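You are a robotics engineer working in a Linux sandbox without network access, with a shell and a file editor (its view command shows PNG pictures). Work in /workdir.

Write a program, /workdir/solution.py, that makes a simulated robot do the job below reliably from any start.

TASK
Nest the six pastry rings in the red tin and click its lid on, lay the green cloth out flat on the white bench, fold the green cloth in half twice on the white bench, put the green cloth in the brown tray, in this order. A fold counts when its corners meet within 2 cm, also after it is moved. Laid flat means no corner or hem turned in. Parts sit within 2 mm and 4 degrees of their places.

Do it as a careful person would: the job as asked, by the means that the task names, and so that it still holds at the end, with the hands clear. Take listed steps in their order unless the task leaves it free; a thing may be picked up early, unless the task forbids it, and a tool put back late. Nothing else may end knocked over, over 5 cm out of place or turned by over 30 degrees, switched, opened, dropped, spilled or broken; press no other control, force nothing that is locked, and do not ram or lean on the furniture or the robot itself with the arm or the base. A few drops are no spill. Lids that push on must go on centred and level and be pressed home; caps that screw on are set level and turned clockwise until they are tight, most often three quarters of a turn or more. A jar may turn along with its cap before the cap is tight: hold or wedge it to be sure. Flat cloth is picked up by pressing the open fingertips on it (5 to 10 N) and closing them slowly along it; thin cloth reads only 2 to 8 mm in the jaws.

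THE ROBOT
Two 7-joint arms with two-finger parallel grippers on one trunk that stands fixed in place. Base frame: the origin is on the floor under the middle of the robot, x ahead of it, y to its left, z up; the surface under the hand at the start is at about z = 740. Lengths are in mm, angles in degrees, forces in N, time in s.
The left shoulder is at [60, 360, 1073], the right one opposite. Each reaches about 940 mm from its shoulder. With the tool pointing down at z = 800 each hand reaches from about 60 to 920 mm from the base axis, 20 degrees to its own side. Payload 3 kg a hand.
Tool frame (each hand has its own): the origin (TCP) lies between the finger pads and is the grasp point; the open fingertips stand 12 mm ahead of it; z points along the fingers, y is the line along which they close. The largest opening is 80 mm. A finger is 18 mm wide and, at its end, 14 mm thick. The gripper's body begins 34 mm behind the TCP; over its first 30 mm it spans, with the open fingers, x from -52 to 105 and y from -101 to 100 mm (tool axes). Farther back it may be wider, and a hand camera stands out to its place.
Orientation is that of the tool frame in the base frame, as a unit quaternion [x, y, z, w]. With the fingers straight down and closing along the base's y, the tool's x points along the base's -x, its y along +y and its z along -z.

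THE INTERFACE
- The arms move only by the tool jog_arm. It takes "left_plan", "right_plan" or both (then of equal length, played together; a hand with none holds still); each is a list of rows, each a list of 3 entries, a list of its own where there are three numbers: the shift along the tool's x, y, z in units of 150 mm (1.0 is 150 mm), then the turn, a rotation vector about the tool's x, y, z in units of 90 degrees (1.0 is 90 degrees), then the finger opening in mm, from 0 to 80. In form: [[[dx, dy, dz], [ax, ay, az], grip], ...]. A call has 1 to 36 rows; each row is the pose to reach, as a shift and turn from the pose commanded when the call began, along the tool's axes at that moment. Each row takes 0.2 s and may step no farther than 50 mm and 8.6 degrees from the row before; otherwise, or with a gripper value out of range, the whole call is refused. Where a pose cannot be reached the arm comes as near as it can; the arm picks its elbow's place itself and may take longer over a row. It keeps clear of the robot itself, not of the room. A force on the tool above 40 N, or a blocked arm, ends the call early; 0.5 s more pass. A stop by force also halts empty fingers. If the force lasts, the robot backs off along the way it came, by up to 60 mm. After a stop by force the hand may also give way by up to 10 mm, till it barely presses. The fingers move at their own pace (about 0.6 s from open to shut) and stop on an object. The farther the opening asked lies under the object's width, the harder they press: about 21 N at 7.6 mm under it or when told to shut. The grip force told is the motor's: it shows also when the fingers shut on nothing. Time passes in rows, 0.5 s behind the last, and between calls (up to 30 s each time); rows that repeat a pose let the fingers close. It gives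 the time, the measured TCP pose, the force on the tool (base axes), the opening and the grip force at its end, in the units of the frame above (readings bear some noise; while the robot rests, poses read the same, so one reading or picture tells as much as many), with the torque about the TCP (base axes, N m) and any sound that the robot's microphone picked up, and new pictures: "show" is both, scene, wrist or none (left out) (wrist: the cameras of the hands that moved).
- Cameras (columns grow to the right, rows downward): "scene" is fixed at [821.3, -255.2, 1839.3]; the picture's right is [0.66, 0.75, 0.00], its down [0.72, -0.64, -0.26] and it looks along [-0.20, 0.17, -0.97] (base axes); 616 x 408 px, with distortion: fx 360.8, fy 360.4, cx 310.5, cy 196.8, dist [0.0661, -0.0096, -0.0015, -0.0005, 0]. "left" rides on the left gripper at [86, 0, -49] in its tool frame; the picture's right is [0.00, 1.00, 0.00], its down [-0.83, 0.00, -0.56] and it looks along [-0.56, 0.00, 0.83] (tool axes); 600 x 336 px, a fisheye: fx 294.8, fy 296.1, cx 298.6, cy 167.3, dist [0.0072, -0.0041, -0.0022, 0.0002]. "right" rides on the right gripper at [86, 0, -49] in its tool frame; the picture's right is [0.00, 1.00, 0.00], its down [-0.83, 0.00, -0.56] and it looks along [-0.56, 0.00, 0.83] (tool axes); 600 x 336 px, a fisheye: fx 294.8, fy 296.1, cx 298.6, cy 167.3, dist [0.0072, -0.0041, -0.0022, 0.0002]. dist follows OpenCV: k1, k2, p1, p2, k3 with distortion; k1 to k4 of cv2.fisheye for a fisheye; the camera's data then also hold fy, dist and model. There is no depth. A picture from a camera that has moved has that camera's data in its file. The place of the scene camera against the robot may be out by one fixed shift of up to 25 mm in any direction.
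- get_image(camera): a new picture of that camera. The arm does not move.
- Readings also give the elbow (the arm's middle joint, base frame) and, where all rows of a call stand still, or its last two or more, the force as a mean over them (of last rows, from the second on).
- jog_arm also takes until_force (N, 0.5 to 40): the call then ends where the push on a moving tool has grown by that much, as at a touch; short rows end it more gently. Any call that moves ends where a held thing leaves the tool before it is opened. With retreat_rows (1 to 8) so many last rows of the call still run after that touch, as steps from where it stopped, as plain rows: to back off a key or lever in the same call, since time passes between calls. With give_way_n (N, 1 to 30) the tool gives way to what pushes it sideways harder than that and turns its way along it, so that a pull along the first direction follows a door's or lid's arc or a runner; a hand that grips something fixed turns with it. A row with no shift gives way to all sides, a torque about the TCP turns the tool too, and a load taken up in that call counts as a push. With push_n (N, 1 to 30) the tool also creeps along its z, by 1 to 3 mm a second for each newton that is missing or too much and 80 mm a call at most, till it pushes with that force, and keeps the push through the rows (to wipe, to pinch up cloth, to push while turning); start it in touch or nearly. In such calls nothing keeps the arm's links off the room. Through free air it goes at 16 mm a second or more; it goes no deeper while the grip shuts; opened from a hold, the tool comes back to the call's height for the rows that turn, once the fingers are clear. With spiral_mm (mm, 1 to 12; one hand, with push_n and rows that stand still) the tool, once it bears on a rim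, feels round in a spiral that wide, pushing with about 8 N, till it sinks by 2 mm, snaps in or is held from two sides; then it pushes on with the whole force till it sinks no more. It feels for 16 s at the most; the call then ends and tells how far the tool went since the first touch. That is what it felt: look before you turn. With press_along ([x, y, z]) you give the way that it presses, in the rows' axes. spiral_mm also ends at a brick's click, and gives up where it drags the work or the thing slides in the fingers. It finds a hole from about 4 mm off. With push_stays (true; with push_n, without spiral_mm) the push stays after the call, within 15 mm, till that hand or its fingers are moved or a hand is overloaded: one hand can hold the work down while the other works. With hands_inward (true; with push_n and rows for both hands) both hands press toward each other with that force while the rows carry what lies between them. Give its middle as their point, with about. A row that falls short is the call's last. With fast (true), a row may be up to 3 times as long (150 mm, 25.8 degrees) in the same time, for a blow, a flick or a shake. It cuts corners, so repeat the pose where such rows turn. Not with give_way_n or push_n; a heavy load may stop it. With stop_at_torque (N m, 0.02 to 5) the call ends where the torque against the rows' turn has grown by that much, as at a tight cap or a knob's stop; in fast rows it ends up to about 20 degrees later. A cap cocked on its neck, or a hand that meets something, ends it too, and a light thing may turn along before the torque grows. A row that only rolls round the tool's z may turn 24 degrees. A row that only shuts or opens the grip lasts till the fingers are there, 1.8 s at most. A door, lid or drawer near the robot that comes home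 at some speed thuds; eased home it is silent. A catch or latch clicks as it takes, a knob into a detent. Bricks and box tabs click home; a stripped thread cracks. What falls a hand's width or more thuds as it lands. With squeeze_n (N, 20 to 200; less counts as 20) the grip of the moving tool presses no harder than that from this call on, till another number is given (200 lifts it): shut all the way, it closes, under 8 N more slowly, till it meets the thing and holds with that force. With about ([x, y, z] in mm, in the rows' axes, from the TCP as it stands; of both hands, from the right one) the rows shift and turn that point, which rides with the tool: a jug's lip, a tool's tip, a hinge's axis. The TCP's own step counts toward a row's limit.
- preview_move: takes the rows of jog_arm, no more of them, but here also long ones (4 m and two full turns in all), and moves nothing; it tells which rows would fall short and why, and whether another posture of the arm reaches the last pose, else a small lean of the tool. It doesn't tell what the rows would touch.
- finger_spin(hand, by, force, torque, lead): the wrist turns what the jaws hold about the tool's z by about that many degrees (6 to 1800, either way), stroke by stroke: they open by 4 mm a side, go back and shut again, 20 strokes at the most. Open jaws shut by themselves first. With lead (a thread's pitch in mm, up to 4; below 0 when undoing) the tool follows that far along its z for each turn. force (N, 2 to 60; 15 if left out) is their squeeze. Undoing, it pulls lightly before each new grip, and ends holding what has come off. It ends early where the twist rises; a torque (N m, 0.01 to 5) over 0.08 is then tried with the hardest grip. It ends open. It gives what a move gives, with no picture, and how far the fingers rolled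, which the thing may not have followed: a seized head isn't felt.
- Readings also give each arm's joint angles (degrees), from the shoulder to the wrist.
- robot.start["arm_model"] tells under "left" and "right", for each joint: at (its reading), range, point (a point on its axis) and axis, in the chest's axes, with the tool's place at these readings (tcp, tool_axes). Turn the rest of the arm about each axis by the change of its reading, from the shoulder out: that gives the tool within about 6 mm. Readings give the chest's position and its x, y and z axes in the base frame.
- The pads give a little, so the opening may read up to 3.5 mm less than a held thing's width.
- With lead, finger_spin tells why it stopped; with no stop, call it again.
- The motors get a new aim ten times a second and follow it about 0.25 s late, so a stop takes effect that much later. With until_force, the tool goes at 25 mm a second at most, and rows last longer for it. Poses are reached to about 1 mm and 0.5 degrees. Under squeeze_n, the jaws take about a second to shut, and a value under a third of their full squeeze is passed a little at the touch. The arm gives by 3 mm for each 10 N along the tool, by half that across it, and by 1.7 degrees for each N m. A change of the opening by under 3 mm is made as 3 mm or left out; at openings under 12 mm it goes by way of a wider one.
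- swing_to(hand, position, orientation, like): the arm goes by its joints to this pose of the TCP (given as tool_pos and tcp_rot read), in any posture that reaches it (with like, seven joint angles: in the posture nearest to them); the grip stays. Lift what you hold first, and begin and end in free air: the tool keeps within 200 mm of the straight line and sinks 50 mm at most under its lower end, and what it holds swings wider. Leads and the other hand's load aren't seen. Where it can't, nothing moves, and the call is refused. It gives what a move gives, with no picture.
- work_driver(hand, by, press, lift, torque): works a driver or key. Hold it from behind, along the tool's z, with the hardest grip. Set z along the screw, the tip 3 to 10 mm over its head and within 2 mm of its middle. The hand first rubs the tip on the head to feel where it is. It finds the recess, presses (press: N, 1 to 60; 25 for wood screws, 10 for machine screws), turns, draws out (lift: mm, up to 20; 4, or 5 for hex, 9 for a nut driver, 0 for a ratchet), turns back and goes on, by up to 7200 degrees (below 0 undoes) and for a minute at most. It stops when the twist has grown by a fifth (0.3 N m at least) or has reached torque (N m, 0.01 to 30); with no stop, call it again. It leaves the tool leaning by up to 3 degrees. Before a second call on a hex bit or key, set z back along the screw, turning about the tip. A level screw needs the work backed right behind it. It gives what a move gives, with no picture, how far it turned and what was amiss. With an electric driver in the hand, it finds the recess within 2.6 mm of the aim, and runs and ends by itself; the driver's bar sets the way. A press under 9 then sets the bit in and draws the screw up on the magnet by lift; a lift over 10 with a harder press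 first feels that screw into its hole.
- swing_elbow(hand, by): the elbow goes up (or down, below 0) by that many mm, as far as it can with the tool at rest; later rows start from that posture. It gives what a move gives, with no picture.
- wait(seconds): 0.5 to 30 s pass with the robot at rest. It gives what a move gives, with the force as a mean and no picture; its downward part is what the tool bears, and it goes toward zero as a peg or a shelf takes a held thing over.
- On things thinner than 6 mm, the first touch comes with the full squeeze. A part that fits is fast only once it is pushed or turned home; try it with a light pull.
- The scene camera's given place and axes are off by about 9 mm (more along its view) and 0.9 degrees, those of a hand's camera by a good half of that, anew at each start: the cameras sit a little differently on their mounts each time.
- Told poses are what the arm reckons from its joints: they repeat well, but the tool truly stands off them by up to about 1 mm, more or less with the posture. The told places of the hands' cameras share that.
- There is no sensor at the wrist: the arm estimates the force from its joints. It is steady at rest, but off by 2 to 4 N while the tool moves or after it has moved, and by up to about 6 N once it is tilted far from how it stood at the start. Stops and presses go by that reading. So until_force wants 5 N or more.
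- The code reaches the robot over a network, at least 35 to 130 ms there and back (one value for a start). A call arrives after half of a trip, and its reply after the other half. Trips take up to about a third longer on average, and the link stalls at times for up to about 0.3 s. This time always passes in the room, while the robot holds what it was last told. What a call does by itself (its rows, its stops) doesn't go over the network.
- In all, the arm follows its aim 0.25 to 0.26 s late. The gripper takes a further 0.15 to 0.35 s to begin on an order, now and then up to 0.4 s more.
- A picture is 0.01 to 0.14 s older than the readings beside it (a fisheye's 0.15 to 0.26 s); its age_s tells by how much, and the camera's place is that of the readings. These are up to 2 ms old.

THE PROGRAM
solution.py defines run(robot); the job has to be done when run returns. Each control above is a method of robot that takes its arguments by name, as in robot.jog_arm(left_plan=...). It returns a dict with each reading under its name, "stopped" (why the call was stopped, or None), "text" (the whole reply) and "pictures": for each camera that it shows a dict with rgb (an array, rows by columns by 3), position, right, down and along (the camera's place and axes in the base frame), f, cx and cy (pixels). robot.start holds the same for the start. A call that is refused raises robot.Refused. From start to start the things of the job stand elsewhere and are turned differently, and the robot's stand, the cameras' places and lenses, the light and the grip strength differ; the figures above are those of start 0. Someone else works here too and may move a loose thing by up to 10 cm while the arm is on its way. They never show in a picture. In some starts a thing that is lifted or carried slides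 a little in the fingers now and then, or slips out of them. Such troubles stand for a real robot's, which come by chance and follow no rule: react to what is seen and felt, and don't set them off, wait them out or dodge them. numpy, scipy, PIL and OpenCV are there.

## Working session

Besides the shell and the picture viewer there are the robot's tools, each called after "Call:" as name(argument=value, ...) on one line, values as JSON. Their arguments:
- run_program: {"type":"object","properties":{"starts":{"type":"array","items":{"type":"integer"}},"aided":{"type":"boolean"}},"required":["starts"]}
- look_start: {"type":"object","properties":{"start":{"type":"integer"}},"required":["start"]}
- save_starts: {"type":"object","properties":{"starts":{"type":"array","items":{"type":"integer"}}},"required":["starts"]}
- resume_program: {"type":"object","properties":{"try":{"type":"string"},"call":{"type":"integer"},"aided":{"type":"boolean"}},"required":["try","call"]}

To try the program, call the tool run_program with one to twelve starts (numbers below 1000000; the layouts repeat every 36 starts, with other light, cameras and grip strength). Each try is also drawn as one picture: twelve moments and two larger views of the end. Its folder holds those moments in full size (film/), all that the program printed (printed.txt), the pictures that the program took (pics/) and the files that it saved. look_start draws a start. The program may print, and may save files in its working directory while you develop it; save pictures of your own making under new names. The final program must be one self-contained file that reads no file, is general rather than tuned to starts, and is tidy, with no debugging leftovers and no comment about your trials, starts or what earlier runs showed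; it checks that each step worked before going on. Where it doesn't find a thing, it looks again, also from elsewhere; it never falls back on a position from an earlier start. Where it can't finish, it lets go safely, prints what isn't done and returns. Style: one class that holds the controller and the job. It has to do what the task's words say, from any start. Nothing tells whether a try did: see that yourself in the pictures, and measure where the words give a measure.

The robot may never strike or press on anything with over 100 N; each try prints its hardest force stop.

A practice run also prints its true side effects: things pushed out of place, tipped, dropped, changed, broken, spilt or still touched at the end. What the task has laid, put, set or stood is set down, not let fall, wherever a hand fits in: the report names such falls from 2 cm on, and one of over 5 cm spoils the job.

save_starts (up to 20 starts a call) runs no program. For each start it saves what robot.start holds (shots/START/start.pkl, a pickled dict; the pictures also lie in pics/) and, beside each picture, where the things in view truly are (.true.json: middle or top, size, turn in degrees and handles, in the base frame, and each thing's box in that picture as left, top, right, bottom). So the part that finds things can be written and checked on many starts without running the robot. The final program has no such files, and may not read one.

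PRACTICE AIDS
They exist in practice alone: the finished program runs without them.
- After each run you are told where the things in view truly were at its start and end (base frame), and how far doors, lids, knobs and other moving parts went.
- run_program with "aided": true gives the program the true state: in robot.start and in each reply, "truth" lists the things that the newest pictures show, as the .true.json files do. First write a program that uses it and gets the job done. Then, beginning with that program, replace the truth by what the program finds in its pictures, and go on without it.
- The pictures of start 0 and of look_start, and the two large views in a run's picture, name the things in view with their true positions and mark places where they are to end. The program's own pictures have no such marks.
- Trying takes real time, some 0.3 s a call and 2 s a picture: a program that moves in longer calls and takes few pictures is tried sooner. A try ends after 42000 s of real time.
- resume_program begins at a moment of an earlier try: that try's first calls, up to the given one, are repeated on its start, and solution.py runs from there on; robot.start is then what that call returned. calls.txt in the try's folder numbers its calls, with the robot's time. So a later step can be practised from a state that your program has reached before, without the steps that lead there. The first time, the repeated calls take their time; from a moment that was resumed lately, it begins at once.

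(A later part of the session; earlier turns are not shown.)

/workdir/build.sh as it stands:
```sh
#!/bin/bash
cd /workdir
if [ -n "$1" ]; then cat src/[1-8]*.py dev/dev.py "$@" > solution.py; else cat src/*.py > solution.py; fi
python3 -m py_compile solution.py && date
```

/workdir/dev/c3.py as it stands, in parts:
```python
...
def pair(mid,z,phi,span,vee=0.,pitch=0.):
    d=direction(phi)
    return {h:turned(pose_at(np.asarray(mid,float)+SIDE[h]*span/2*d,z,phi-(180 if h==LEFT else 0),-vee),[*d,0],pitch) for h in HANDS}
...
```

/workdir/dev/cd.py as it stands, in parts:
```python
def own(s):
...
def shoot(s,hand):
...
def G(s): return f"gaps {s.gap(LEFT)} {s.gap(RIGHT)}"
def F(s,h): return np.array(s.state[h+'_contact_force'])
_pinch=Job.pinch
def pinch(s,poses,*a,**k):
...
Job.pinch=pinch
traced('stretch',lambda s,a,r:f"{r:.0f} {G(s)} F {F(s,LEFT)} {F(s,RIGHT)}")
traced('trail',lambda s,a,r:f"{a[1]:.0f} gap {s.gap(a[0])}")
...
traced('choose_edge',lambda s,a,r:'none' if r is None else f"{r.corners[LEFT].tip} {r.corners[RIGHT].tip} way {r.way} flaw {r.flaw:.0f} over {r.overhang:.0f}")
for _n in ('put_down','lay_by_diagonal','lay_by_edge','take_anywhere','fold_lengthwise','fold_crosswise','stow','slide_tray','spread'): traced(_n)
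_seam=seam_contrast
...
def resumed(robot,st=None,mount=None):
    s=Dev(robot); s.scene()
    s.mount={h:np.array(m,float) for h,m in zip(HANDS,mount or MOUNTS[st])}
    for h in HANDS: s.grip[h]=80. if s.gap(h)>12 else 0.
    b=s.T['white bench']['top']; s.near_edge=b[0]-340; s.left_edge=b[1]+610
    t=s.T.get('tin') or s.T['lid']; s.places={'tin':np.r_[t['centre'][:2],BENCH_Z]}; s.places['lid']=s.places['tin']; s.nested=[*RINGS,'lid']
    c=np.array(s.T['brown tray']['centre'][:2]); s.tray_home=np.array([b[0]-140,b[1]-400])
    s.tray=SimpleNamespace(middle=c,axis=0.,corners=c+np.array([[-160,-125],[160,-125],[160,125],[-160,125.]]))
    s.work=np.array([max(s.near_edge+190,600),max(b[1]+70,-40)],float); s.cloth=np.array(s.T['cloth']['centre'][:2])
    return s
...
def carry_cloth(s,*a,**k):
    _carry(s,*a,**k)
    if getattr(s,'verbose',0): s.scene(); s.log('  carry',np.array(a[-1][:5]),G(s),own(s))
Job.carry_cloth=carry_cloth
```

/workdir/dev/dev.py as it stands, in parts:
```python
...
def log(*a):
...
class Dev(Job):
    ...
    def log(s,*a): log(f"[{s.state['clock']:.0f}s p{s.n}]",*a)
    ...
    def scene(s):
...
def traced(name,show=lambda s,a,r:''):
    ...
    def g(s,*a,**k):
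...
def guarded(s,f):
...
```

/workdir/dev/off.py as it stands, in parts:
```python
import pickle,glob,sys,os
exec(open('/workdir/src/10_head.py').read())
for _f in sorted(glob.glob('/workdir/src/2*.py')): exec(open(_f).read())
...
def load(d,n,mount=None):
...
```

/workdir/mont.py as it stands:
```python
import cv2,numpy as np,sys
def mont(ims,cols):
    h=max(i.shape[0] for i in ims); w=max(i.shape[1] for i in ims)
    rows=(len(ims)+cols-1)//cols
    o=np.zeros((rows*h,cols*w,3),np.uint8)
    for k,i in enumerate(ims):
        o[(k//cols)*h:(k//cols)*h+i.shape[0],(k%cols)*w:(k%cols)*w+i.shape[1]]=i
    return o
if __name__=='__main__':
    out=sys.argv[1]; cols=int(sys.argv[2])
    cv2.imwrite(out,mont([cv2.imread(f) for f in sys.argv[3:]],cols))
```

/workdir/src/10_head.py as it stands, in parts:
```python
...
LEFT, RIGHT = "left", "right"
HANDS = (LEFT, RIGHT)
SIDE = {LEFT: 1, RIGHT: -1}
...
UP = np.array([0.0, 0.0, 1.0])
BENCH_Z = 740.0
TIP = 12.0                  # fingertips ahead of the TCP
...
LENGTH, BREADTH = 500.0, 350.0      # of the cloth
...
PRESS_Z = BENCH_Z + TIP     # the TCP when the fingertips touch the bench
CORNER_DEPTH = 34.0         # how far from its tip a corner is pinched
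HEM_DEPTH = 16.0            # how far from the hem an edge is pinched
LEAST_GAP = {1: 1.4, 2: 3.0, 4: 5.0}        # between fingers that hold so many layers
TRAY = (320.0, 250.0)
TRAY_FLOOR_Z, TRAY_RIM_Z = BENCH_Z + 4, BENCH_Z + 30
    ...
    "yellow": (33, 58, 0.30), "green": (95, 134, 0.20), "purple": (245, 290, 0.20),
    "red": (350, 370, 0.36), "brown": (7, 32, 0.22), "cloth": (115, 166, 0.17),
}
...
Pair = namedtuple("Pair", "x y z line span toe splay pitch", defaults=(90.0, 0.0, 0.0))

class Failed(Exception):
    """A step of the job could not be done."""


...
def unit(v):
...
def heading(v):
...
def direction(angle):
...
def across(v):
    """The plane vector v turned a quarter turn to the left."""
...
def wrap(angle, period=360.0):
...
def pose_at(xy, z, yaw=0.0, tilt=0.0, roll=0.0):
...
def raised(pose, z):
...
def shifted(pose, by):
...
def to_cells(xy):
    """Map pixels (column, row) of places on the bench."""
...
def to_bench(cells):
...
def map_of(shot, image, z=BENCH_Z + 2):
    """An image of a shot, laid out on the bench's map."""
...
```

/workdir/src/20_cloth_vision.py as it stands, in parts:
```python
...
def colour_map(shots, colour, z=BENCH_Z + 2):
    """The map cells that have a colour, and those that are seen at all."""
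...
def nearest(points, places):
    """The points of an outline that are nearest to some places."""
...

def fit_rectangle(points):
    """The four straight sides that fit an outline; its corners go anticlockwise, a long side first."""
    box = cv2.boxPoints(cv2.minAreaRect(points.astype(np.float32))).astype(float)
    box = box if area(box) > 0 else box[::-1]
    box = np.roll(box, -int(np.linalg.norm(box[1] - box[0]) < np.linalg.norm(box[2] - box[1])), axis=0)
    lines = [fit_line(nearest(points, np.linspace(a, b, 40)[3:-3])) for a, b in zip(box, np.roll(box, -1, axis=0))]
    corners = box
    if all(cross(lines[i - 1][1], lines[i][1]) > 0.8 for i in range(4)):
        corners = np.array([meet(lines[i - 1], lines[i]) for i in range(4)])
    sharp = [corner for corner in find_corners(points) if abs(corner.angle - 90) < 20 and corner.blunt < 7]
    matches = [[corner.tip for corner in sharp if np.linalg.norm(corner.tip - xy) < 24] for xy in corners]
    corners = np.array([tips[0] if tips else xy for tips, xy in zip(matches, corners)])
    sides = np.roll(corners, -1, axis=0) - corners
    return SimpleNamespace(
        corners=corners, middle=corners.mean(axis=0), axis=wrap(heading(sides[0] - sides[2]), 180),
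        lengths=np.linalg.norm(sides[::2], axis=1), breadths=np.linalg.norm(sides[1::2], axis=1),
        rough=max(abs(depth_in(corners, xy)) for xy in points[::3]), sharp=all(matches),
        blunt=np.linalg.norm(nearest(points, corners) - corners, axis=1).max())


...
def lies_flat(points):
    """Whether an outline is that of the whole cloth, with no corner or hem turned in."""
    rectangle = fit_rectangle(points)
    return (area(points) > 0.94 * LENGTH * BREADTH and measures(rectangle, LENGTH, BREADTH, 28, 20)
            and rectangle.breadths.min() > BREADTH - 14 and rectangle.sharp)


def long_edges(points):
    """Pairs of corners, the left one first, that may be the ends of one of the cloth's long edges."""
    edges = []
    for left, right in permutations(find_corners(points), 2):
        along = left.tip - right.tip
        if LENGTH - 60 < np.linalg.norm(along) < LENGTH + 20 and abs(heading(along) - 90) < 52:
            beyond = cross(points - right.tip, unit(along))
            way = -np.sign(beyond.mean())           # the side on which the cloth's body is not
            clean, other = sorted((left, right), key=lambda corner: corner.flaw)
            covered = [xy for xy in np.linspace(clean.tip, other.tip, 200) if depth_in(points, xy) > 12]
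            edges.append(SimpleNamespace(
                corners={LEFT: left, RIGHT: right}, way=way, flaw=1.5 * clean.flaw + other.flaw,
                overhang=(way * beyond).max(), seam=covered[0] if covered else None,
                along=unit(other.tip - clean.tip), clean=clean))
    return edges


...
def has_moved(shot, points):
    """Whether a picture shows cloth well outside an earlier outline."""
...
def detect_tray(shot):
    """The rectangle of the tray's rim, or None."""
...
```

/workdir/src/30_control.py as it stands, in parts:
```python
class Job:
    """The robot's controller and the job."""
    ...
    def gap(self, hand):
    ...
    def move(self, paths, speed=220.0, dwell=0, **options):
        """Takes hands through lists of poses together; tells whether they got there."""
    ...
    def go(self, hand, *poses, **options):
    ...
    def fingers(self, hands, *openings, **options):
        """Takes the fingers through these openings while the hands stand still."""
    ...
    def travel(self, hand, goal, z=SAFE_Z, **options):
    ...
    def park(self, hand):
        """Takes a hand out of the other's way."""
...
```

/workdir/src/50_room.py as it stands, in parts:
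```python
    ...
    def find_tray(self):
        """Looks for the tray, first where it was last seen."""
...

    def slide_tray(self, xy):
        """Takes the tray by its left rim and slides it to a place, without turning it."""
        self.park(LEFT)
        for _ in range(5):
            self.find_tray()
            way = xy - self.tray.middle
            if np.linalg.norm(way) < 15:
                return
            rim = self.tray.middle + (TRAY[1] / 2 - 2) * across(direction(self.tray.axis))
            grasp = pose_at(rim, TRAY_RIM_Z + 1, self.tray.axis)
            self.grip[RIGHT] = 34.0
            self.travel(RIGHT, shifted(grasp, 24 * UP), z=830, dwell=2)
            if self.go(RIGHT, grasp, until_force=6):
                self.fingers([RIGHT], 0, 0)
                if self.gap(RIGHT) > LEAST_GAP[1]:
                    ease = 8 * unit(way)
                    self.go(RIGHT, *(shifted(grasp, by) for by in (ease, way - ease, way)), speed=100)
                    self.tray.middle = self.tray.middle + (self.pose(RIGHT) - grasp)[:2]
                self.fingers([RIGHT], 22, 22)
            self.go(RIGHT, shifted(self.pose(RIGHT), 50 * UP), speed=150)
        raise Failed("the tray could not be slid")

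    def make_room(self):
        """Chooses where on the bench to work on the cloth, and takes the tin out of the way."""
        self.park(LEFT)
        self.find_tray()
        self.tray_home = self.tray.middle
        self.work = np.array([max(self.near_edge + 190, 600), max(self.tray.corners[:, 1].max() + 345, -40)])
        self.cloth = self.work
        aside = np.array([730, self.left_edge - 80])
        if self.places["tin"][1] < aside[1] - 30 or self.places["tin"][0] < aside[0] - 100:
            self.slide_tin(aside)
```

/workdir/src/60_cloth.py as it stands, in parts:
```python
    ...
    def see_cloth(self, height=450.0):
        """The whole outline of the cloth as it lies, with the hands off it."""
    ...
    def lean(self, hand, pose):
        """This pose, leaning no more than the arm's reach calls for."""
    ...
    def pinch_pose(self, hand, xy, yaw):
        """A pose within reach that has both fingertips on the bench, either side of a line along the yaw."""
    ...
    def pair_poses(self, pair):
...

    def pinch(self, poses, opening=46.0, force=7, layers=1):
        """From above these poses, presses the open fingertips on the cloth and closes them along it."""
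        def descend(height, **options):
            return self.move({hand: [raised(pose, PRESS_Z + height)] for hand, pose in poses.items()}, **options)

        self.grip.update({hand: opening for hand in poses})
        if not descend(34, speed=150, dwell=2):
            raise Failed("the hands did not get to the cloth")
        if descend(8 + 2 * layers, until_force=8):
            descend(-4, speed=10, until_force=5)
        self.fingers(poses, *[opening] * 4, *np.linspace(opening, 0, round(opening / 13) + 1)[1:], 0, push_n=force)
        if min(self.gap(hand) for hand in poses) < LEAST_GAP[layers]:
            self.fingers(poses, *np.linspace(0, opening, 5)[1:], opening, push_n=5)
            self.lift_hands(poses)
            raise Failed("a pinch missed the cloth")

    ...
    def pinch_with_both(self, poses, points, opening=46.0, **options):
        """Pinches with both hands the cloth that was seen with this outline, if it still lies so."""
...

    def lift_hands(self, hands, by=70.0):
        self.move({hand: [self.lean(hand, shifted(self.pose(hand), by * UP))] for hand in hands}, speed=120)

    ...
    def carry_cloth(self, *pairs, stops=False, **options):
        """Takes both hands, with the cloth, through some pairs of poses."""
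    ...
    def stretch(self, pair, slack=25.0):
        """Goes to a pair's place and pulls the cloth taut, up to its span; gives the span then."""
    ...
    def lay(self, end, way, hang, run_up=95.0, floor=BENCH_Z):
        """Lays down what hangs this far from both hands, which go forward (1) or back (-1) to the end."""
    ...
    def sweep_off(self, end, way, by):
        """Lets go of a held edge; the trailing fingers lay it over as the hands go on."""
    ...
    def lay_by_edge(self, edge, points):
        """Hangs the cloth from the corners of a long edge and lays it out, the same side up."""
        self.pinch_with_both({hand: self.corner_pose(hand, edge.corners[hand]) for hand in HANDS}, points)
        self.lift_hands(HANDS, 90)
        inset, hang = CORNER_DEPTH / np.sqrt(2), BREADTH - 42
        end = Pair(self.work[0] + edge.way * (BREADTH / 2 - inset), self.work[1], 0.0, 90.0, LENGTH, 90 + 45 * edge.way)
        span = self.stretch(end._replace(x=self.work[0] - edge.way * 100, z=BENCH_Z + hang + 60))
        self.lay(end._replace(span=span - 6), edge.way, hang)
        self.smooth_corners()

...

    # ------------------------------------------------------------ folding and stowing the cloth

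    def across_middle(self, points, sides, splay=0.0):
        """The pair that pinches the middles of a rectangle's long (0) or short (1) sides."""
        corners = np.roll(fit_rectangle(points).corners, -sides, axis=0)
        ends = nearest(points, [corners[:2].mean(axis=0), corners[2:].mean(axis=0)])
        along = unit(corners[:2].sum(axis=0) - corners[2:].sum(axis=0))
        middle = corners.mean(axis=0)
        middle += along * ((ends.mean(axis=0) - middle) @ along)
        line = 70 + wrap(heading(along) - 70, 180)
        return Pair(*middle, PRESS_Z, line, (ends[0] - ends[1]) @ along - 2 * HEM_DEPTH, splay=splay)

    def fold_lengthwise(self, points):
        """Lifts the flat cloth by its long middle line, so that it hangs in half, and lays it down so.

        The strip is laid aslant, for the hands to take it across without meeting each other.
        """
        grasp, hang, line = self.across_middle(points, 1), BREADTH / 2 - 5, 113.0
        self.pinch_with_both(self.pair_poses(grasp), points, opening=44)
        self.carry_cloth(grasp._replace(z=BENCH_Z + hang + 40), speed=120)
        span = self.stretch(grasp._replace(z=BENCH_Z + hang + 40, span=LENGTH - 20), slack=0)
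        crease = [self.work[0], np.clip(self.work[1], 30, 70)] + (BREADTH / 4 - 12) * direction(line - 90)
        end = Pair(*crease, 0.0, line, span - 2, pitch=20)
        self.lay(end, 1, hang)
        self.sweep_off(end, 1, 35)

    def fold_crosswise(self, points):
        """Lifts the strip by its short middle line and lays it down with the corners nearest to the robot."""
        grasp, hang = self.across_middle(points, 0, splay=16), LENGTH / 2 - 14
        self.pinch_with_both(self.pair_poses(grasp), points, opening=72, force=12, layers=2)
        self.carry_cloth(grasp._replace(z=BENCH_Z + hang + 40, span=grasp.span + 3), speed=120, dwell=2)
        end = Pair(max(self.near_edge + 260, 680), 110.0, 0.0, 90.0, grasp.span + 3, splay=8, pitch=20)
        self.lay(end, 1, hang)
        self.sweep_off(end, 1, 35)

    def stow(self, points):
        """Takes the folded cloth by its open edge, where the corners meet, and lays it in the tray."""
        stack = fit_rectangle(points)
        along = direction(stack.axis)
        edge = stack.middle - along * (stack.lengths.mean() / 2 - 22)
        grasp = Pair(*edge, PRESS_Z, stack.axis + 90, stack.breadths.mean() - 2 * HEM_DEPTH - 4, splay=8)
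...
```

```bash
cd /workdir && python3 - <<'E'
import re
p='src/60_cloth.py'; t=open(p).read()
i=t.index('    # ------------------------------------------------------------ folding and stowing the cloth')
open(p,'w').write(t[:i].rstrip()+'\n')
open('src/70_fold.py','w').write('''
    # ------------------------------------------------------------ folding and stowing the cloth

    def pinch_as_pair(self, grasp, points, **options):
        poses = {hand: self.pinch_pose(hand, pose[:2], pose[3]) for hand, pose in self.pair_poses(grasp).items()}
        self.pinch_with_both(poses, points, **options)

    def fold_by_middle(self, points):
        """Lifts the flat cloth by its short middle line, so that it hangs in half, and lays it down so.

        It is laid aslant, for the hands to take its end without meeting each other.
        """
        grasp, hang, line = middle_pair(points), LENGTH / 2 - 5, 60.0
        self.pinch_as_pair(grasp, points, opening=44)
        hanging = grasp._replace(z=BENCH_Z + hang + 40)
        self.carry_cloth(hanging, speed=120)
        span = self.stretch(hanging._replace(span=BREADTH - 20), slack=0)
        crease = [max(self.near_edge + 212, 600), 100] + (LENGTH / 4 - 12) * direction(line - 90)
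        end = Pair(*crease, 0.0, line, span - 2, pitch=20)
        self.lay(end, 1, hang)
        self.sweep_off(end, 1, 35)

    def free_corners(self, hover, expected):
        """Where the hovering hands see the corners that lie on the bench, about this pair of places."""
        tips = {}
        for hand, pose in self.pair_poses(expected).items():
            mask, seen = colour_map([self.shoot(hand)], "cloth", BENCH_Z + 3)
            cells = to_bench(np.argwhere(mask)[:, ::-1])
            cells = cells[np.linalg.norm(cells - pose[:2], axis=1) < 70]
            if len(cells) < 50:
                raise Failed("the lower corners are not seen")
            depth = cells @ direction(pose[3])
            tips[hand] = cells[depth < depth.min() + 4].mean(axis=0) - 3 * direction(pose[3])
        return tips

    def fold_by_corners(self, points):
        """Hangs the halved cloth from one end, lays the other end down and brings the held one onto it."""
        grasp = end_pair(points, 60.0)
        inset, hang = STACK_DEPTH / np.sqrt(2), BREADTH - 25
        self.pinch_as_pair(grasp, points, opening=70, layers=2)
        self.carry_cloth(ahead(grasp, 15, PRESS_Z + 60), ahead(grasp, 150, BENCH_Z + hang + 45), speed=140)
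        hem = Pair(max(self.near_edge + 50, 520), 90.0, 0.0, 90.0, grasp.span, 45.0)
        self.carry_cloth(ahead(hem, -95, BENCH_Z + hang + 45), speed=180, dwell=4)
        hover = ahead(hem, 70, BENCH_Z + 85)._replace(pitch=18)
        self.carry_cloth(ahead(hem, -95, BENCH_Z + hang + 24), ahead(hem, 55, BENCH_Z + hang - 42),
                         ahead(hem, 200, BENCH_Z + hang - 190), speed=120, dwell=1)
        self.carry_cloth(ahead(hem, 130, BENCH_Z + 120)._replace(pitch=9), hover, speed=100, dwell=3)
        tips = self.free_corners(hover, hem._replace(span=hem.span + 2 * inset))
        end = corner_pair(tips[LEFT], tips[RIGHT], STACK_DEPTH)
        self.carry_cloth(ahead(end, 15, BENCH_Z + 55), ahead(end, 0, PRESS_Z + 16), speed=60, dwell=1)
        self.cloth = np.array(ahead(end, BREADTH / 4, 0)[:2])
        self.let_go(PRESS_Z + 9)

    def let_go(self, z):
        """Sets the held corners down at this height and leaves them."""
        self.move({hand: [raised(self.pose(hand), z)] for hand in HANDS}, speed=30)
        self.fingers(HANDS, 18, 34, 50, 50)
        self.lift_hands(HANDS)
        aside = 50 * unit((self.pose(LEFT) - self.pose(RIGHT))[:2])
        self.move({hand: [self.lean(hand, shifted(self.pose(hand), SIDE[hand] * aside))] for hand in HANDS})

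    def stow(self, points):
        """Takes the folded cloth by the corners of its open edge and lays it in the tray."""
        grasp = end_pair(points, 0.0)
        hang = BREADTH / 2 - STACK_DEPTH / np.sqrt(2)
        self.pinch_as_pair(grasp, points, opening=72, layers=4)
        self.carry_cloth(ahead(grasp, 15, PRESS_Z + 60), ahead(grasp, 100, TRAY_RIM_Z + hang + 30), speed=120)
        middle = Pair(*self.tray.middle, 0.0, self.tray.axis + 180, grasp.span, 45.0)
        self.lay(ahead(middle, BREADTH / 4 - hang, 0.0), -1, hang, run_up=22, floor=TRAY_FLOOR_Z + 6)
        self.let_go(TRAY_FLOOR_Z + TIP + 6)
''')
p='src/20_cloth_vision.py'; t=open(p).read()
t=t.replace('''def long_edges(points):''','''def ahead(pair, distance, z):
    """A pair shifted forward, square to its line, and set at a height."""
    x, y = np.array(pair[:2]) + distance * direction(pair.line - 90)
    return pair._replace(x=x, y=y, z=z)


def corner_pair(left, right, depth):
    """The pair that pinches, this far from their tips, two corners of a cloth that lies ahead of them."""
    inset, line = depth / np.sqrt(2), 90 + wrap(heading(left - right) - 90)
    return ahead(Pair(*(left + right) / 2, 0.0, line, np.linalg.norm(left - right) - 2 * inset, 45.0), inset, PRESS_Z)


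def end_pair(points, forward):
    """The pair that pinches a rectangle at the corners of its rear side, as seen along a heading."""
    corners = fit_rectangle(points).corners
    rear = corners[np.argsort(corners @ direction(forward))[:2]]
    right, left = rear[np.argsort(rear @ direction(forward + 90))]
    return corner_pair(left, right, STACK_DEPTH)


def middle_pair(points):
    """The pair that pinches the middles of a rectangle's long sides."""
    corners = fit_rectangle(points).corners
    ends = nearest(points, [corners[:2].mean(axis=0), corners[2:].mean(axis=0)])
    along = unit(corners[:2].sum(axis=0) - corners[2:].sum(axis=0))
    middle = corners.mean(axis=0)
    middle += along * ((ends.mean(axis=0) - middle) @ along)
    return Pair(*middle, PRESS_Z, wrap(heading(along), 180), (ends[0] - ends[1]) @ along - 2 * HEM_DEPTH)


def long_edges(points):''')
open(p,'w').write(t)
p='src/10_head.py'; t=open(p).read()
t=t.replace('''HEM_DEPTH = 16.0 ''','''STACK_DEPTH = 27.0          # the same for several layers, with the fingers beside the corner
HEM_DEPTH = 16.0 ''')
open(p,'w').write(t)
p='src/50_room.py'; t=open(p).read()
i=t.index('    def slide_tray'); j=t.index('    def make_room')
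t=t[:i]+'''    def slide_tray(self, xy, axis):
        """Takes the tray by its left rim and slides it to a place, with its long sides at this heading."""
        self.park(LEFT)
        for _ in range(5):
            self.find_tray()
            way, turn = xy - self.tray.middle, axis - self.tray.axis
            if np.linalg.norm(way) < 15 and abs(turn) < 7:
                return
            path = []
            for share in (0.0, 0.03, 0.1, 0.3, 0.5, 0.7, 0.9, 0.97, 1.0):
                yaw = self.tray.axis + share * turn
                rim = self.tray.middle + share * way + (TRAY[1] / 2 - 1) * across(direction(yaw))
                path.append(pose_at(rim, TRAY_RIM_Z + 1, yaw))
            self.grip[RIGHT] = 30.0
            self.travel(RIGHT, shifted(path[0], 24 * UP), z=830, dwell=2)
            if self.go(RIGHT, path[0], until_force=6):
                self.fingers([RIGHT], 0, 0)
                if self.gap(RIGHT) > LEAST_GAP[1] and self.go(RIGHT, *path[1:], speed=100):
                    self.tray.middle = xy
                self.fingers([RIGHT], 20, 20)
            self.go(RIGHT, shifted(self.pose(RIGHT), 50 * UP), speed=150)
        raise Failed("the tray could not be slid")

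'''+t[j:]
t=t.replace("self.tray_home = self.tray.middle","self.tray_home = (self.tray.middle, self.tray.axis)").replace("+ 345, -40)","+ 345, 20)")
open(p,'w').write(t)
p='dev/cd.py'; t=open(p).read()
t=t.replace("'fold_lengthwise','fold_crosswise'","'fold_by_middle','fold_by_corners'").replace("s.tray_home=np.array([b[0]-140,b[1]-400])","s.tray_home=(np.array([b[0]-140,b[1]-400.]),0.)").replace("max(b[1]+70,-40)","max(b[1]+70,20)")
t=t.replace("G(s),own(s))\nJob.carry_cloth","G(s),own(s),J(s))\nJob.carry_cloth")
t+='''def J(s): return ' '.join(str([int(q) for q in s.state[h+'_joint angles']]).replace(' ','') for h in HANDS)
traced('free_corners',lambda s,a,r:f"{r} {own(s)}")
'''
open(p,'w').write(t)
E
cat > /tmp/t.py <<'E'
exec(open('/workdir/dev/off.py').read())
import re
for l in open('/workdir/runs/030_start27/log.txt'):
    if 'find_tray' in l: print(l[:200])
E
python3 /tmp/t.py; python3 -c "
import json;d=json.load(open('/workdir/shots/27/'+[f for f in __import__('os').listdir('/workdir/shots/27') if 'scene' in f and 'true' in f][0]))
" 2>/dev/null; ls shots/27 shots/27/pics 2>/dev/null; grep -i -E '"name": "(green cloth|brown tray)' -A25 shots/27/pics/*scene*.true.json | tr -d ' \n' | head -c 1500
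```

```text
[720s p18] find_tray mid [ 517.4 -413.3] ax -0 L [302.1 305. ] B [237.8 232.3] rough 10 blunt 0 true [520.0, -410.0, 755.0]

[734s p19] find_tray mid [ 519.9 -170.1] ax -0 L [317.6 304.2] B [242.7 237. ] rough 9 blunt 9 true [522.0, -165.0, 755.0]

shots/27:
pics
start.pkl

shots/27/pics:
000_left.json
000_left.png
000_left.true.json
000_right.json
000_right.png
000_right.true.json
000_scene.json
000_scene.png
000_scene.true.json
{"time_s":0.0,"things":[{"name":"redtin","centre":[520.0,266.0,750.0],"size":[72.0,72.0,20.0],"yaw":-20.0,"tilt":0,"foot_top_z":[740.0,760.0],"box":[409,142,437,168]},{"name":"purplepastryring","centre":[623.0,287.0,755.0],"size":[58.0,58.0,30.0],"yaw":5.0,"tilt":0,"foot_top_z":[740.0,770.0],"box":[440,169,465,193]},{"name":"greenpastryring","centre":[376.0,263.0,755.0],"size":[51.0,51.0,30.0],"yaw":-68.0,"tilt":0,"foot_top_z":[740.0,770.0],"box":[385,102,404,124]},{"name":"yellowpastryring","centre":[446.0,399.0,755.0],"size":[44.0,44.0,30.0],"yaw":-130.0,"tilt":0,"foot_top_z":[740.0,770.0],"box":[439,101,459,121]},{"name":"orangepastryring","centre":[666.0,416.0,755.0],"size":[37.0,37.0,30.0],"yaw":42.0,"tilt":0,"foot_top_z":[740.0,770.0],"box":[493,163,512,180]},{"name":"pinkpastryring","centre":[537.0,479.0,755.0],"size":[30.0,30.0,30.0],"yaw":57.0,"tilt":0,"foot_top_z":[740.0,770.0],"box":[485,116,500,131]},{"name":"tealpastryring","centre":[602.0,146.0,755.0],"size":[23.0,23.0,30.0],"yaw":48.0,"tilt":0,"foot_top_z":[740.0,770.0],"box":[398,193,408,205]},{"name":"redtinlid","centre":[747.0,204.0,764.0],"size":[74.0,74.0,49.0],"yaw":-171.0,"tilt":0,"foot_top_z":[740.0,789.0],"box":[437,221,470,251]},{"name":"greencloth","centre":[585.0,-75.0,760.0],"corners":[[698.0,-140.0,748.0],[692.0,-30.0,762.0],[477.0,2.0,773.0],[530.0,-203.0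,748.0]],"top_z":808.0,"own_corners":[[497.0,20.0,741.0],[618.0,-23.0,741.0],[642.0,-65.0,760.0],[501.0,-171.0,742.0]],"lies_open":0.22,"box":[2
```

```bash
cd /workdir && cat > /tmp/t.py <<'E'
exec(open('/workdir/dev/off.py').read())
ims=[]
for n in (18,19):
    s=load('030_start27',n)
    im=map_of(s,np.ascontiguousarray(s.rgb[...,::-1]),TRAY_RIM_Z)
    c=np.array(s.T['brown tray']['centre'][:2]); u,v=to_cells(c).astype(int)
    sl=(slice(max(v-120,0),v+120),slice(max(u-100,0),u+100))
    m=colour_map([s],'brown',TRAY_RIM_Z)[0]
    ims+= [cv2.resize(im[sl],None,fx=1.5,fy=1.5),cv2.resize(cv2.cvtColor(m[sl]*255,cv2.COLOR_GRAY2BGR),None,fx=1.5,fy=1.5)]
    for name in ('hue','saturation','chroma','grey'):
        a=map_of(s,getattr(s,name),TRAY_RIM_Z); print(name,a[v,u+52:u+70].round(2 if name=='saturation' else 0))
cv2.imwrite('/workdir/view/a.png',mont(ims,4))
E
python3 /tmp/t.py
```

```text
hue [  5.   8.  18.  24.  22.  20.  21.  21.  19.  19.  87. 262. 253. 285. 340. 326. 308. 175.]
saturation [0.16 0.18 0.22 0.34 0.41 0.44 0.43 0.41 0.37 0.18 0.04 0.02 0.03 0.01 0.01 0.02 0.01 0.01]
chroma [ 8.  9.  9. 11. 11. 11. 12. 11. 10.  8.  3.  2.  2.  1.  1.  2.  1.  1.]
grey [ 47.  43.  37.  27.  21.  19.  21.  21.  22.  42.  77.  95.  98.  97.  97.  99. 102. 105.]
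hue [265. 346. 352.  11.  18.  20.  22.  23.  17.  13. 171. 320. 256. 251. 238. 227. 234. 244.]
saturation [0.13 0.14 0.15 0.22 0.34 0.46 0.51 0.5  0.43 0.3  0.12 0.03 0.03 0.03 0.02 0.02 0.02 0.02]
chroma [ 8.  8.  8.  9. 11. 12. 13. 13. 13. 12.  7.  3.  3.  2.  2.  2.  2.  2.]
grey [ 52.  50.  44.  34.  26.  19.  18.  19.  23.  33.  63.  91.  97.  96.  95.  96.  99. 103.]
```

View /workdir/view/a.png

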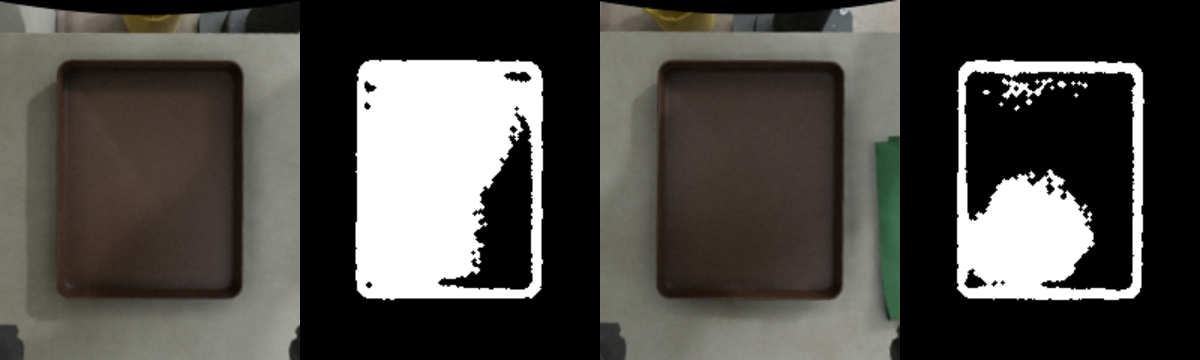

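```bash
cd /workdir && python3 - <<'E'
p='src/20_cloth_vision.py'; t=open(p).read()
t=t.replace('''def fit_rectangle(points):
    """The four straight sides that fit an outline; its corners go anticlockwise, a long side first."""''','''def fit_rectangle(points, snap=24.0):
    """The four straight sides that fit an outline; its corners go anticlockwise, a long side first.

    Where the outline has a sharp corner close by, that is taken.
    """''').replace("np.linalg.norm(corner.tip - xy) < 24]","np.linalg.norm(corner.tip - xy) < snap]")
t=t.replace('''            rectangle = fit_rectangle(points)
            if np.abs([rectangle.lengths - TRAY''','''            rectangle = fit_rectangle(points, snap=0)
            if np.abs([rectangle.lengths - TRAY''')
open(p,'w').write(t)
p='src/10_head.py'; t=open(p).read()
t=t.replace('"brown": (7, 32, 0.22)','"brown": (0, 34, 0.19)')
open(p,'w').write(t)
E
cat > /tmp/t.py <<'E'
exec(open('/workdir/dev/off.py').read())
for n in (18,19):
    s=load('030_start27',n); r=detect_tray(s); print(r.middle,r.axis,r.lengths,r.breadths,s.T['brown tray']['centre'])
E
python3 /tmp/t.py
cat > dev/c4.py <<'E'
def exp(s):
    s.verbose=1
    p=s.see_cloth(); s.log('flat',lies_flat(p))
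    s.fold_by_middle(p)
    p=s.see_cloth(380); s.log('MARK fold1')
    s.fold_by_corners(p)
    p=s.see_cloth(300); s.log('MARK fold2')
    s.slide_tray(np.array([max(s.near_edge+222,540),-280.]),-45.)
    p=s.see_cloth(300)
    s.stow(p)
    s.see_cloth(300)
    s.slide_tray(*s.tray_home); s.scene(); s.log(own(s))
def run(robot):
    s=resumed(robot,27); guarded(s,lambda:exp(s))
E
./build.sh dev/cd.py dev/c4.py
```

```text
[ 518.34 -412.05] -0.34440606526015927 [319.36 315.8 ] [248.27 248.19] [520.0, -410.0, 755.0]
[ 521.54 -166.72] -0.3809759123500811 [318.54 316.24] [247.44 246.6 ] [522.0, -165.0, 755.0]
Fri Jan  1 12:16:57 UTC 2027
```

Call:
resume_program(try="020_start27", call=338, aided=true)

```text
start 27: the program ran to its end; ended at 697 s after 41 calls; force stops 0; side effects: none; picture: runs/031_start27/film.png
truly, at the start (base frame, mm): red tin middle [520.0, 266.0, 750.0], turned -20.0 degrees; purple pastry ring middle [623.0, 287.0, 755.0], turned 5.0 degrees; green pastry ring middle [376.0, 263.0, 755.0], turned -68.0 degrees; yellow pastry ring middle [446.0, 399.0, 755.0], turned -130.0 degrees; orange pastry ring middle [666.0, 416.0, 755.0], turned 42.0 degrees; pink pastry ring middle [537.0, 479.0, 755.0], turned 57.0 degrees; teal pastry ring middle [602.0, 146.0, 755.0], turned 48.0 degrees; red tin lid middle [747.0, 204.0, 764.0], turned -171.0 degrees; green cloth middle [585.0, -75.0, 760.0], its own corners [[497.0, 20.0, 741.0], [618.0, -23.0, 741.0], [642.0, -65.0, 760.0], [501.0, -171.0, 742.0]], 22% lying open; white bench top [660.0, -10.0, 740.0], turned -90.0 degrees; shift tray top [520.0, -410.0, 744.0], turned -90.0 degrees; brown tray middle [520.0, -410.0, 755.0], turned -90.0 degrees
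truly, at the end (base frame, mm): red tin middle [523.0, 465.0, 750.0], turned -26.0 degrees; red tin lid middle [523.0, 465.0, 774.0], turned -176.0 degrees; green cloth middle [592.0, 99.0, 744.0], its own corners [[578.0, 307.0, 743.0], [415.0, 16.0, 741.0], [401.0, 7.0, 744.0], [558.0, 300.0, 744.0]], 48% lying open; white bench top [660.0, -10.0, 740.0], turned -90.0 degrees; shift tray top [520.0, -410.0, 744.0], turned -90.0 degrees; brown tray middle [520.0, -410.0, 755.0], turned -90.0 degrees
FAILED a pinch missed the cloth
```

```bash
cd /workdir && cat runs/031_start27/log.txt | cut -c1-330; ls runs/031_start27/*.jpg; tail -42 runs/031_start27/calls.txt | cut -c1-60 | awk 'NR%3==0'
```

```text
[617s p2] cloth_outline area 165 (448,-200 a89 b3) (789,-200 a82 b5) (791,276 a84 b4) (448,298 a89 b2)
      mid [618.9  43.5] ax 90 L [476.2 498.3] B [343.9 341.5] rough 15 blunt 5
      own [[790,-192,747],[449,-197,746],[447,299,743],[789,278,742]] nn 343 all 599 open 0.94 top 755
[617s p2] flat False
[636s p4] pinch left [ 765.3   38.2  754.9 -181.8    0.6    0.1] Fz 6 gap 2.2 right [452.1  50.1 754.   -1.9  -0.2   0. ] Fz 9 gap 2.4
[639s p5]   carry [ 607.8   43.9 1025.    -1.9  313.5] gaps 2.2 2.2 own [[789,27,779],[440,47,776],[432,50,775],[785,53,775]] nn 27 all 358 open 0.07 top 1023 [4,45,31,66,-23,66,-147] [16,7,30,118,-4,55,51]
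[641s p6]   carry [ 607.8   43.9 1025.    -1.9  315.1] gaps 2.2 2.2 own [[791,30,785],[441,44,780],[433,50,779],[786,50,781]] nn 21 all 359 open 0.07 top 1028 [4,44,31,66,-23,66,-147] [16,6,30,118,-3,55,50]
[642s p7]   carry [ 607.8   43.9 1025.    -1.9  330. ] gaps 2.2 2.2 own [[788,24,785],[443,41,781],[433,49,779],[785,46,781]] nn 23 all 356 open 0.04 top 1027 [5,46,30,63,-23,67,-147] [16,5,30,119,-3,55,51]
[642s p7] stretch 327 gaps 2.2 2.2 F [-4.8 -0.2 -1.5] [5.3 0.7 0.5]
[646s p8]   carry [ 403.4  213.5 1030.    60.   325.2] gaps 2.2 2.2 own [[495,364,785],[319,69,786],[308,62,785],[476,371,782]] nn 20 all 355 open 0.05 top 1033 [-20,-19,20,145,8,52,-126] [23,-5,34,129,3,54,-3]
[651s p9]   carry [697.9  43.5 762.   60.  325.2] gaps 2.2 2.4 own [[598,316,742],[415,18,741],[405,10,744],[585,316,743]] nn 13 all 362 open 0.5 top 763 [3,62,17,67,-25,56,-92] [2,47,21,99,-1,48,-40]
[651s p9] lay gaps 2.2 2.4 [ 779.2  186.3  761.4 -119.3    4.5   -4.8] [616.9 -96.4 761.8  60.   -0.1  19.8]
[657s p9] fold_by_middle 
[665s p10] cloth_outline area 91 (405,11 a92 b2) (620,-122 a86 b4) (807,191 a82 b3) (589,318 a97 b5)
      mid [605.   99.5] ax 59 L [364.3 357.4] B [252.1 252.9] rough 4 blunt 5
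      own [[598,315,742],[414,18,741],[404,10,744],[585,316,743]] nn 13 all 361 open 0.52 top 753
[665s p10] MARK fold1
[688s p12] pinch left [430.9  16.6 754.6  13.1   0.1  -0.2] Fz 5 gap 4.4 right [613.9 -95.3 752.3 103.4   0.    0. ] Fz 6 gap 0.0
[696s p12] fold_by_corners FAILED a pinch missed the cloth
[696s p12] FAILED a pinch missed the cloth
[696s p12] END real 266
runs/031_start27/m002.jpg
runs/031_start27/m010.jpg
340 613.5 s jog_arm
343 619.6 s jog_arm
346 627.0 s get_image
349 630.3 s jog_arm
352 639.4 s jog_arm
355 640.9 s get_image
358 646.4 s jog_arm
361 651.5 s get_image
364 655.6 s jog_arm
367 664.7 s jog_arm
370 671.2 s jog_arm
373 672.9 s get_image
376 678.2 s jog_arm
379 696.5 s jog_arm
```

```bash
cd /workdir && python3 mv.py 031 2 m10 11 12 m2
```

```text
(no output)
```

View /workdir/view/a.png

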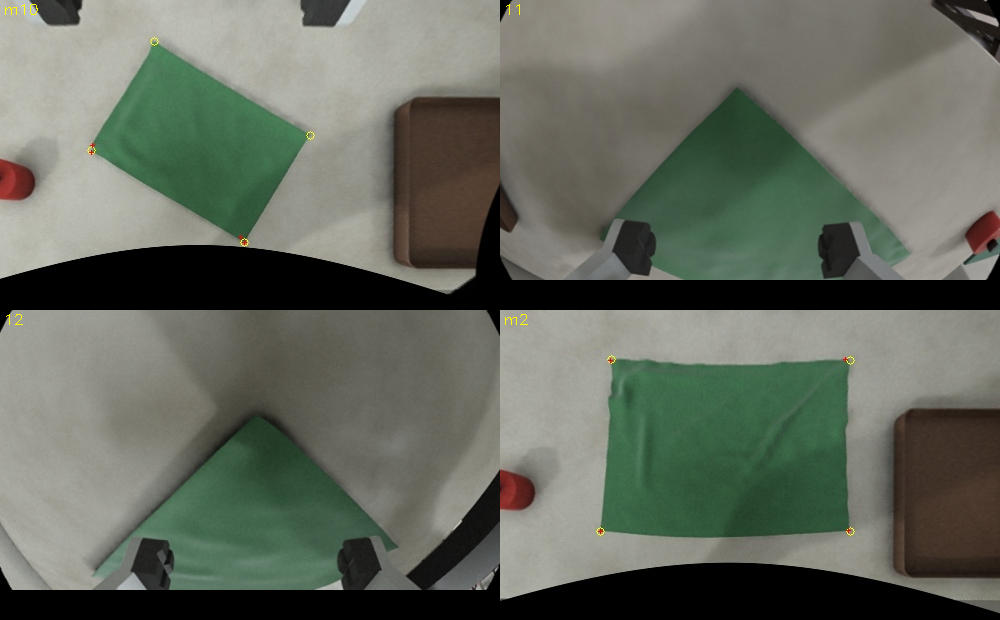

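```bash
cd /workdir && python3 - <<'E'
p='src/60_cloth.py'; t=open(p).read()
i=t.index('    def pinch(self'); j=t.index('    def lift_hands')
t=t[:i]+'''    def pinch(self, poses, bites):
        """From above these poses, presses the open fingertips on the cloth and closes them along it."""
        def descend(height, **options):
            return self.move({hand: [raised(pose, PRESS_Z + height)] for hand, pose in poses.items()}, **options)

        def close(shares, force):
            self.jog({hand: [[[0, 0, 0], [0, 0, 0], share * bites[hand].opening] for share in shares]
                      for hand in poses}, push_n=force)
            self.grip.update({hand: shares[-1] * bites[hand].opening for hand in poses})

        if not descend(34, speed=150, dwell=2):
            raise Failed("the hands did not get to the cloth")
        if descend(8 + 2 * max(bites[hand].layers for hand in poses), until_force=8):
            descend(-4, speed=10, until_force=5)
        close([1, 1, 1, 1, 0.8, 0.6, 0.4, 0.2, 0, 0], 7)
        if any(self.gap(hand) < LEAST_GAP[bites[hand].layers] for hand in poses):
            close([0.25, 0.5, 0.75, 1, 1], 5)
            self.lift_hands(poses)
            raise Failed("a pinch missed the cloth")

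    def pinch_with(self, hand, pose, clear=830.0):
        self.grip[hand] = CORNER.opening
        self.travel(hand, raised(pose, clear), z=clear)
        self.pinch({hand: pose}, {hand: CORNER})

    def pinch_with_both(self, poses, points, left, right):
        """Pinches with both hands the cloth that was seen with this outline, if it still lies so."""
        bites, apart = {LEFT: left, RIGHT: right}, 70 * unit((poses[LEFT] - poses[RIGHT])[:2])
        for hand in sorted(HANDS, key=lambda hand: SIDE[hand] * self.pose(hand)[1]):
            self.grip[hand] = bites[hand].opening
            self.travel(hand, self.lean(hand, raised(shifted(poses[hand], SIDE[hand] * apart), 880)))
        self.move({hand: [raised(pose, 840)] for hand, pose in poses.items()}, dwell=2)
        if any(has_moved(self.shoot(hand), points) for hand in HANDS):
            raise Failed("the cloth has been moved")
        self.pinch(poses, bites)

'''+t[j:]
t=t.replace("for hand in HANDS}, points)\n        self.lift_hands(HANDS, 90)","for hand in HANDS},\n                             points, CORNER, CORNER)\n        self.lift_hands(HANDS, 90)")
open(p,'w').write(t)
p='src/10_head.py'; t=open(p).read()
t=t.replace('''

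class Failed''','''
# A way to pinch: how far the fingers are open before, and how many layers they are to get.
Bite = namedtuple("Bite", "opening layers")
CORNER, HEM = Bite(46.0, 1), Bite(44.0, 1)


class Failed''')
open(p,'w').write(t)
p='src/70_fold.py'; t=open(p).read()
t=t.replace("def pinch_as_pair(self, grasp, points, **options):","def pinch_as_pair(self, grasp, points, left, right):").replace("self.pinch_with_both(poses, points, **options)","self.pinch_with_both(poses, points, left, right)")
t=t.replace("points, opening=44)","points, HEM, HEM)").replace("points, opening=70, layers=2)","points, Bite(66.0, 2), Bite(48.0, 1))").replace("points, opening=72, layers=4)","points, Bite(68.0, 4), Bite(68.0, 4))")
open(p,'w').write(t)
p='dev/cd.py'; t=open(p).read()
i=t.index('_pinch=Job.pinch'); j=t.index("traced('stretch'")
t=t[:i]+'''_jog=Dev.jog
def jog(s,plans,**o):
    _jog(s,plans,**o)
    if 'push_n' in o and 'press_along' not in o and list(plans.values())[0][-1][2]==0: s.log('pinch',*[f"{x} {s.pose(x)} Fz {F(s,x)[2]:.0f} gap {s.gap(x)}" for x in plans])
Dev.jog=jog
'''+t[j:]
open(p,'w').write(t)
E
cat > dev/c4.py <<'E'
def exp(s):
    s.verbose=1
    p=s.see_cloth(380); s.log('MARK fold1')
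    s.fold_by_corners(p)
    p=s.see_cloth(300); s.log('MARK fold2')
    s.slide_tray(np.array([max(s.near_edge+222,540),-280.]),-45.)
    p=s.see_cloth(300)
def run(robot):
    s=resumed(robot,27); guarded(s,lambda:exp(s))
E
./build.sh dev/cd.py dev/c4.py; sed -n '364,369p' runs/031_start27/calls.txt | cut -c1-80
```

```text
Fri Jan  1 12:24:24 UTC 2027
364 655.6 s jog_arm
365 656.7 s jog_arm
366 660.9 s jog_arm
367 664.7 s jog_arm
368 664.9 s get_image
369 668.2 s jog_arm
```

Call:
resume_program(try="031_start27", call=367, aided=true)

```text
start 27: the program crashed; ended at 665 s after 1 calls; force stops 0; side effects: none; picture: runs/032_start27/film.png
truly, at the start (base frame, mm): red tin middle [520.0, 266.0, 750.0], turned -20.0 degrees; purple pastry ring middle [623.0, 287.0, 755.0], turned 5.0 degrees; green pastry ring middle [376.0, 263.0, 755.0], turned -68.0 degrees; yellow pastry ring middle [446.0, 399.0, 755.0], turned -130.0 degrees; orange pastry ring middle [666.0, 416.0, 755.0], turned 42.0 degrees; pink pastry ring middle [537.0, 479.0, 755.0], turned 57.0 degrees; teal pastry ring middle [602.0, 146.0, 755.0], turned 48.0 degrees; red tin lid middle [747.0, 204.0, 764.0], turned -171.0 degrees; green cloth middle [585.0, -75.0, 760.0], its own corners [[497.0, 20.0, 741.0], [618.0, -23.0, 741.0], [642.0, -65.0, 760.0], [501.0, -171.0, 742.0]], 22% lying open; white bench top [660.0, -10.0, 740.0], turned -90.0 degrees; shift tray top [520.0, -410.0, 744.0], turned -90.0 degrees; brown tray middle [520.0, -410.0, 755.0], turned -90.0 degrees
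truly, at the end (base frame, mm): red tin middle [523.0, 465.0, 750.0], turned -26.0 degrees; red tin lid middle [523.0, 465.0, 774.0], turned -176.0 degrees; green cloth middle [601.0, 104.0, 742.0], its own corners [[598.0, 315.0, 742.0], [414.0, 18.0, 741.0], [404.0, 10.0, 744.0], [585.0, 316.0, 743.0]], 52% lying open; white bench top [660.0, -10.0, 740.0], turned -90.0 degrees; shift tray top [520.0, -410.0, 744.0], turned -90.0 degrees
Traceback (most recent call last):
  File "solution.py", line 1819, in run
    s=resumed(robot,27); guarded(s,lambda:exp(s))
  File "solution.py", line 1800, in resumed
    c=np.array(s.T['brown tray']['centre'][:2]); s.tray_home=(np.array([b[0]-140,b[1]-400.]),0.)
               ~~~^^^^^^^^^^^^^^
KeyError: 'brown tray'
```

```bash
cd /workdir && cat runs/032_start27/log.txt | cut -c1-300
```

```text
cat: runs/032_start27/log.txt: No such file or directory
```

```bash
cd /workdir && python3 - <<'E'
p='dev/cd.py'; t=open(p).read()
t=t.replace("c=np.array(s.T['brown tray']['centre'][:2]);","c=np.array(s.T['brown tray']['centre'][:2] if 'brown tray' in s.T else s.T['shift tray']['top'][:2]);")
open(p,'w').write(t)
E
./build.sh dev/cd.py dev/c4.py
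```

```text
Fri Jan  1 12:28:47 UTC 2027
```

Call:
resume_program(try="031_start27", call=367, aided=true)

```text
start 27: the program ran to its end; ended at 743 s after 45 calls; force stops 0; side effects: shift tray was pushed out of place; picture: runs/033_start27/film.png
truly, at the start (base frame, mm): red tin middle [520.0, 266.0, 750.0], turned -20.0 degrees; purple pastry ring middle [623.0, 287.0, 755.0], turned 5.0 degrees; green pastry ring middle [376.0, 263.0, 755.0], turned -68.0 degrees; yellow pastry ring middle [446.0, 399.0, 755.0], turned -130.0 degrees; orange pastry ring middle [666.0, 416.0, 755.0], turned 42.0 degrees; pink pastry ring middle [537.0, 479.0, 755.0], turned 57.0 degrees; teal pastry ring middle [602.0, 146.0, 755.0], turned 48.0 degrees; red tin lid middle [747.0, 204.0, 764.0], turned -171.0 degrees; green cloth middle [585.0, -75.0, 760.0], its own corners [[497.0, 20.0, 741.0], [618.0, -23.0, 741.0], [642.0, -65.0, 760.0], [501.0, -171.0, 742.0]], 22% lying open; white bench top [660.0, -10.0, 740.0], turned -90.0 degrees; shift tray top [520.0, -410.0, 744.0], turned -90.0 degrees; brown tray middle [520.0, -410.0, 755.0], turned -90.0 degrees
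truly, at the end (base frame, mm): red tin middle [523.0, 465.0, 750.0], turned -26.0 degrees; red tin lid middle [523.0, 465.0, 774.0], turned -176.0 degrees; green cloth middle [561.0, 110.0, 748.0], its own corners [[459.0, 225.0, 741.0], [493.0, 205.0, 748.0], [484.0, 207.0, 754.0], [552.0, 187.0, 741.0]], 27% lying open; white bench top [660.0, -10.0, 740.0], turned -90.0 degrees; shift tray top [543.0, -281.0, 744.0], turned -135.0 degrees; brown tray middle [543.0, -281.0, 755.0], turned -135.0 degrees
```

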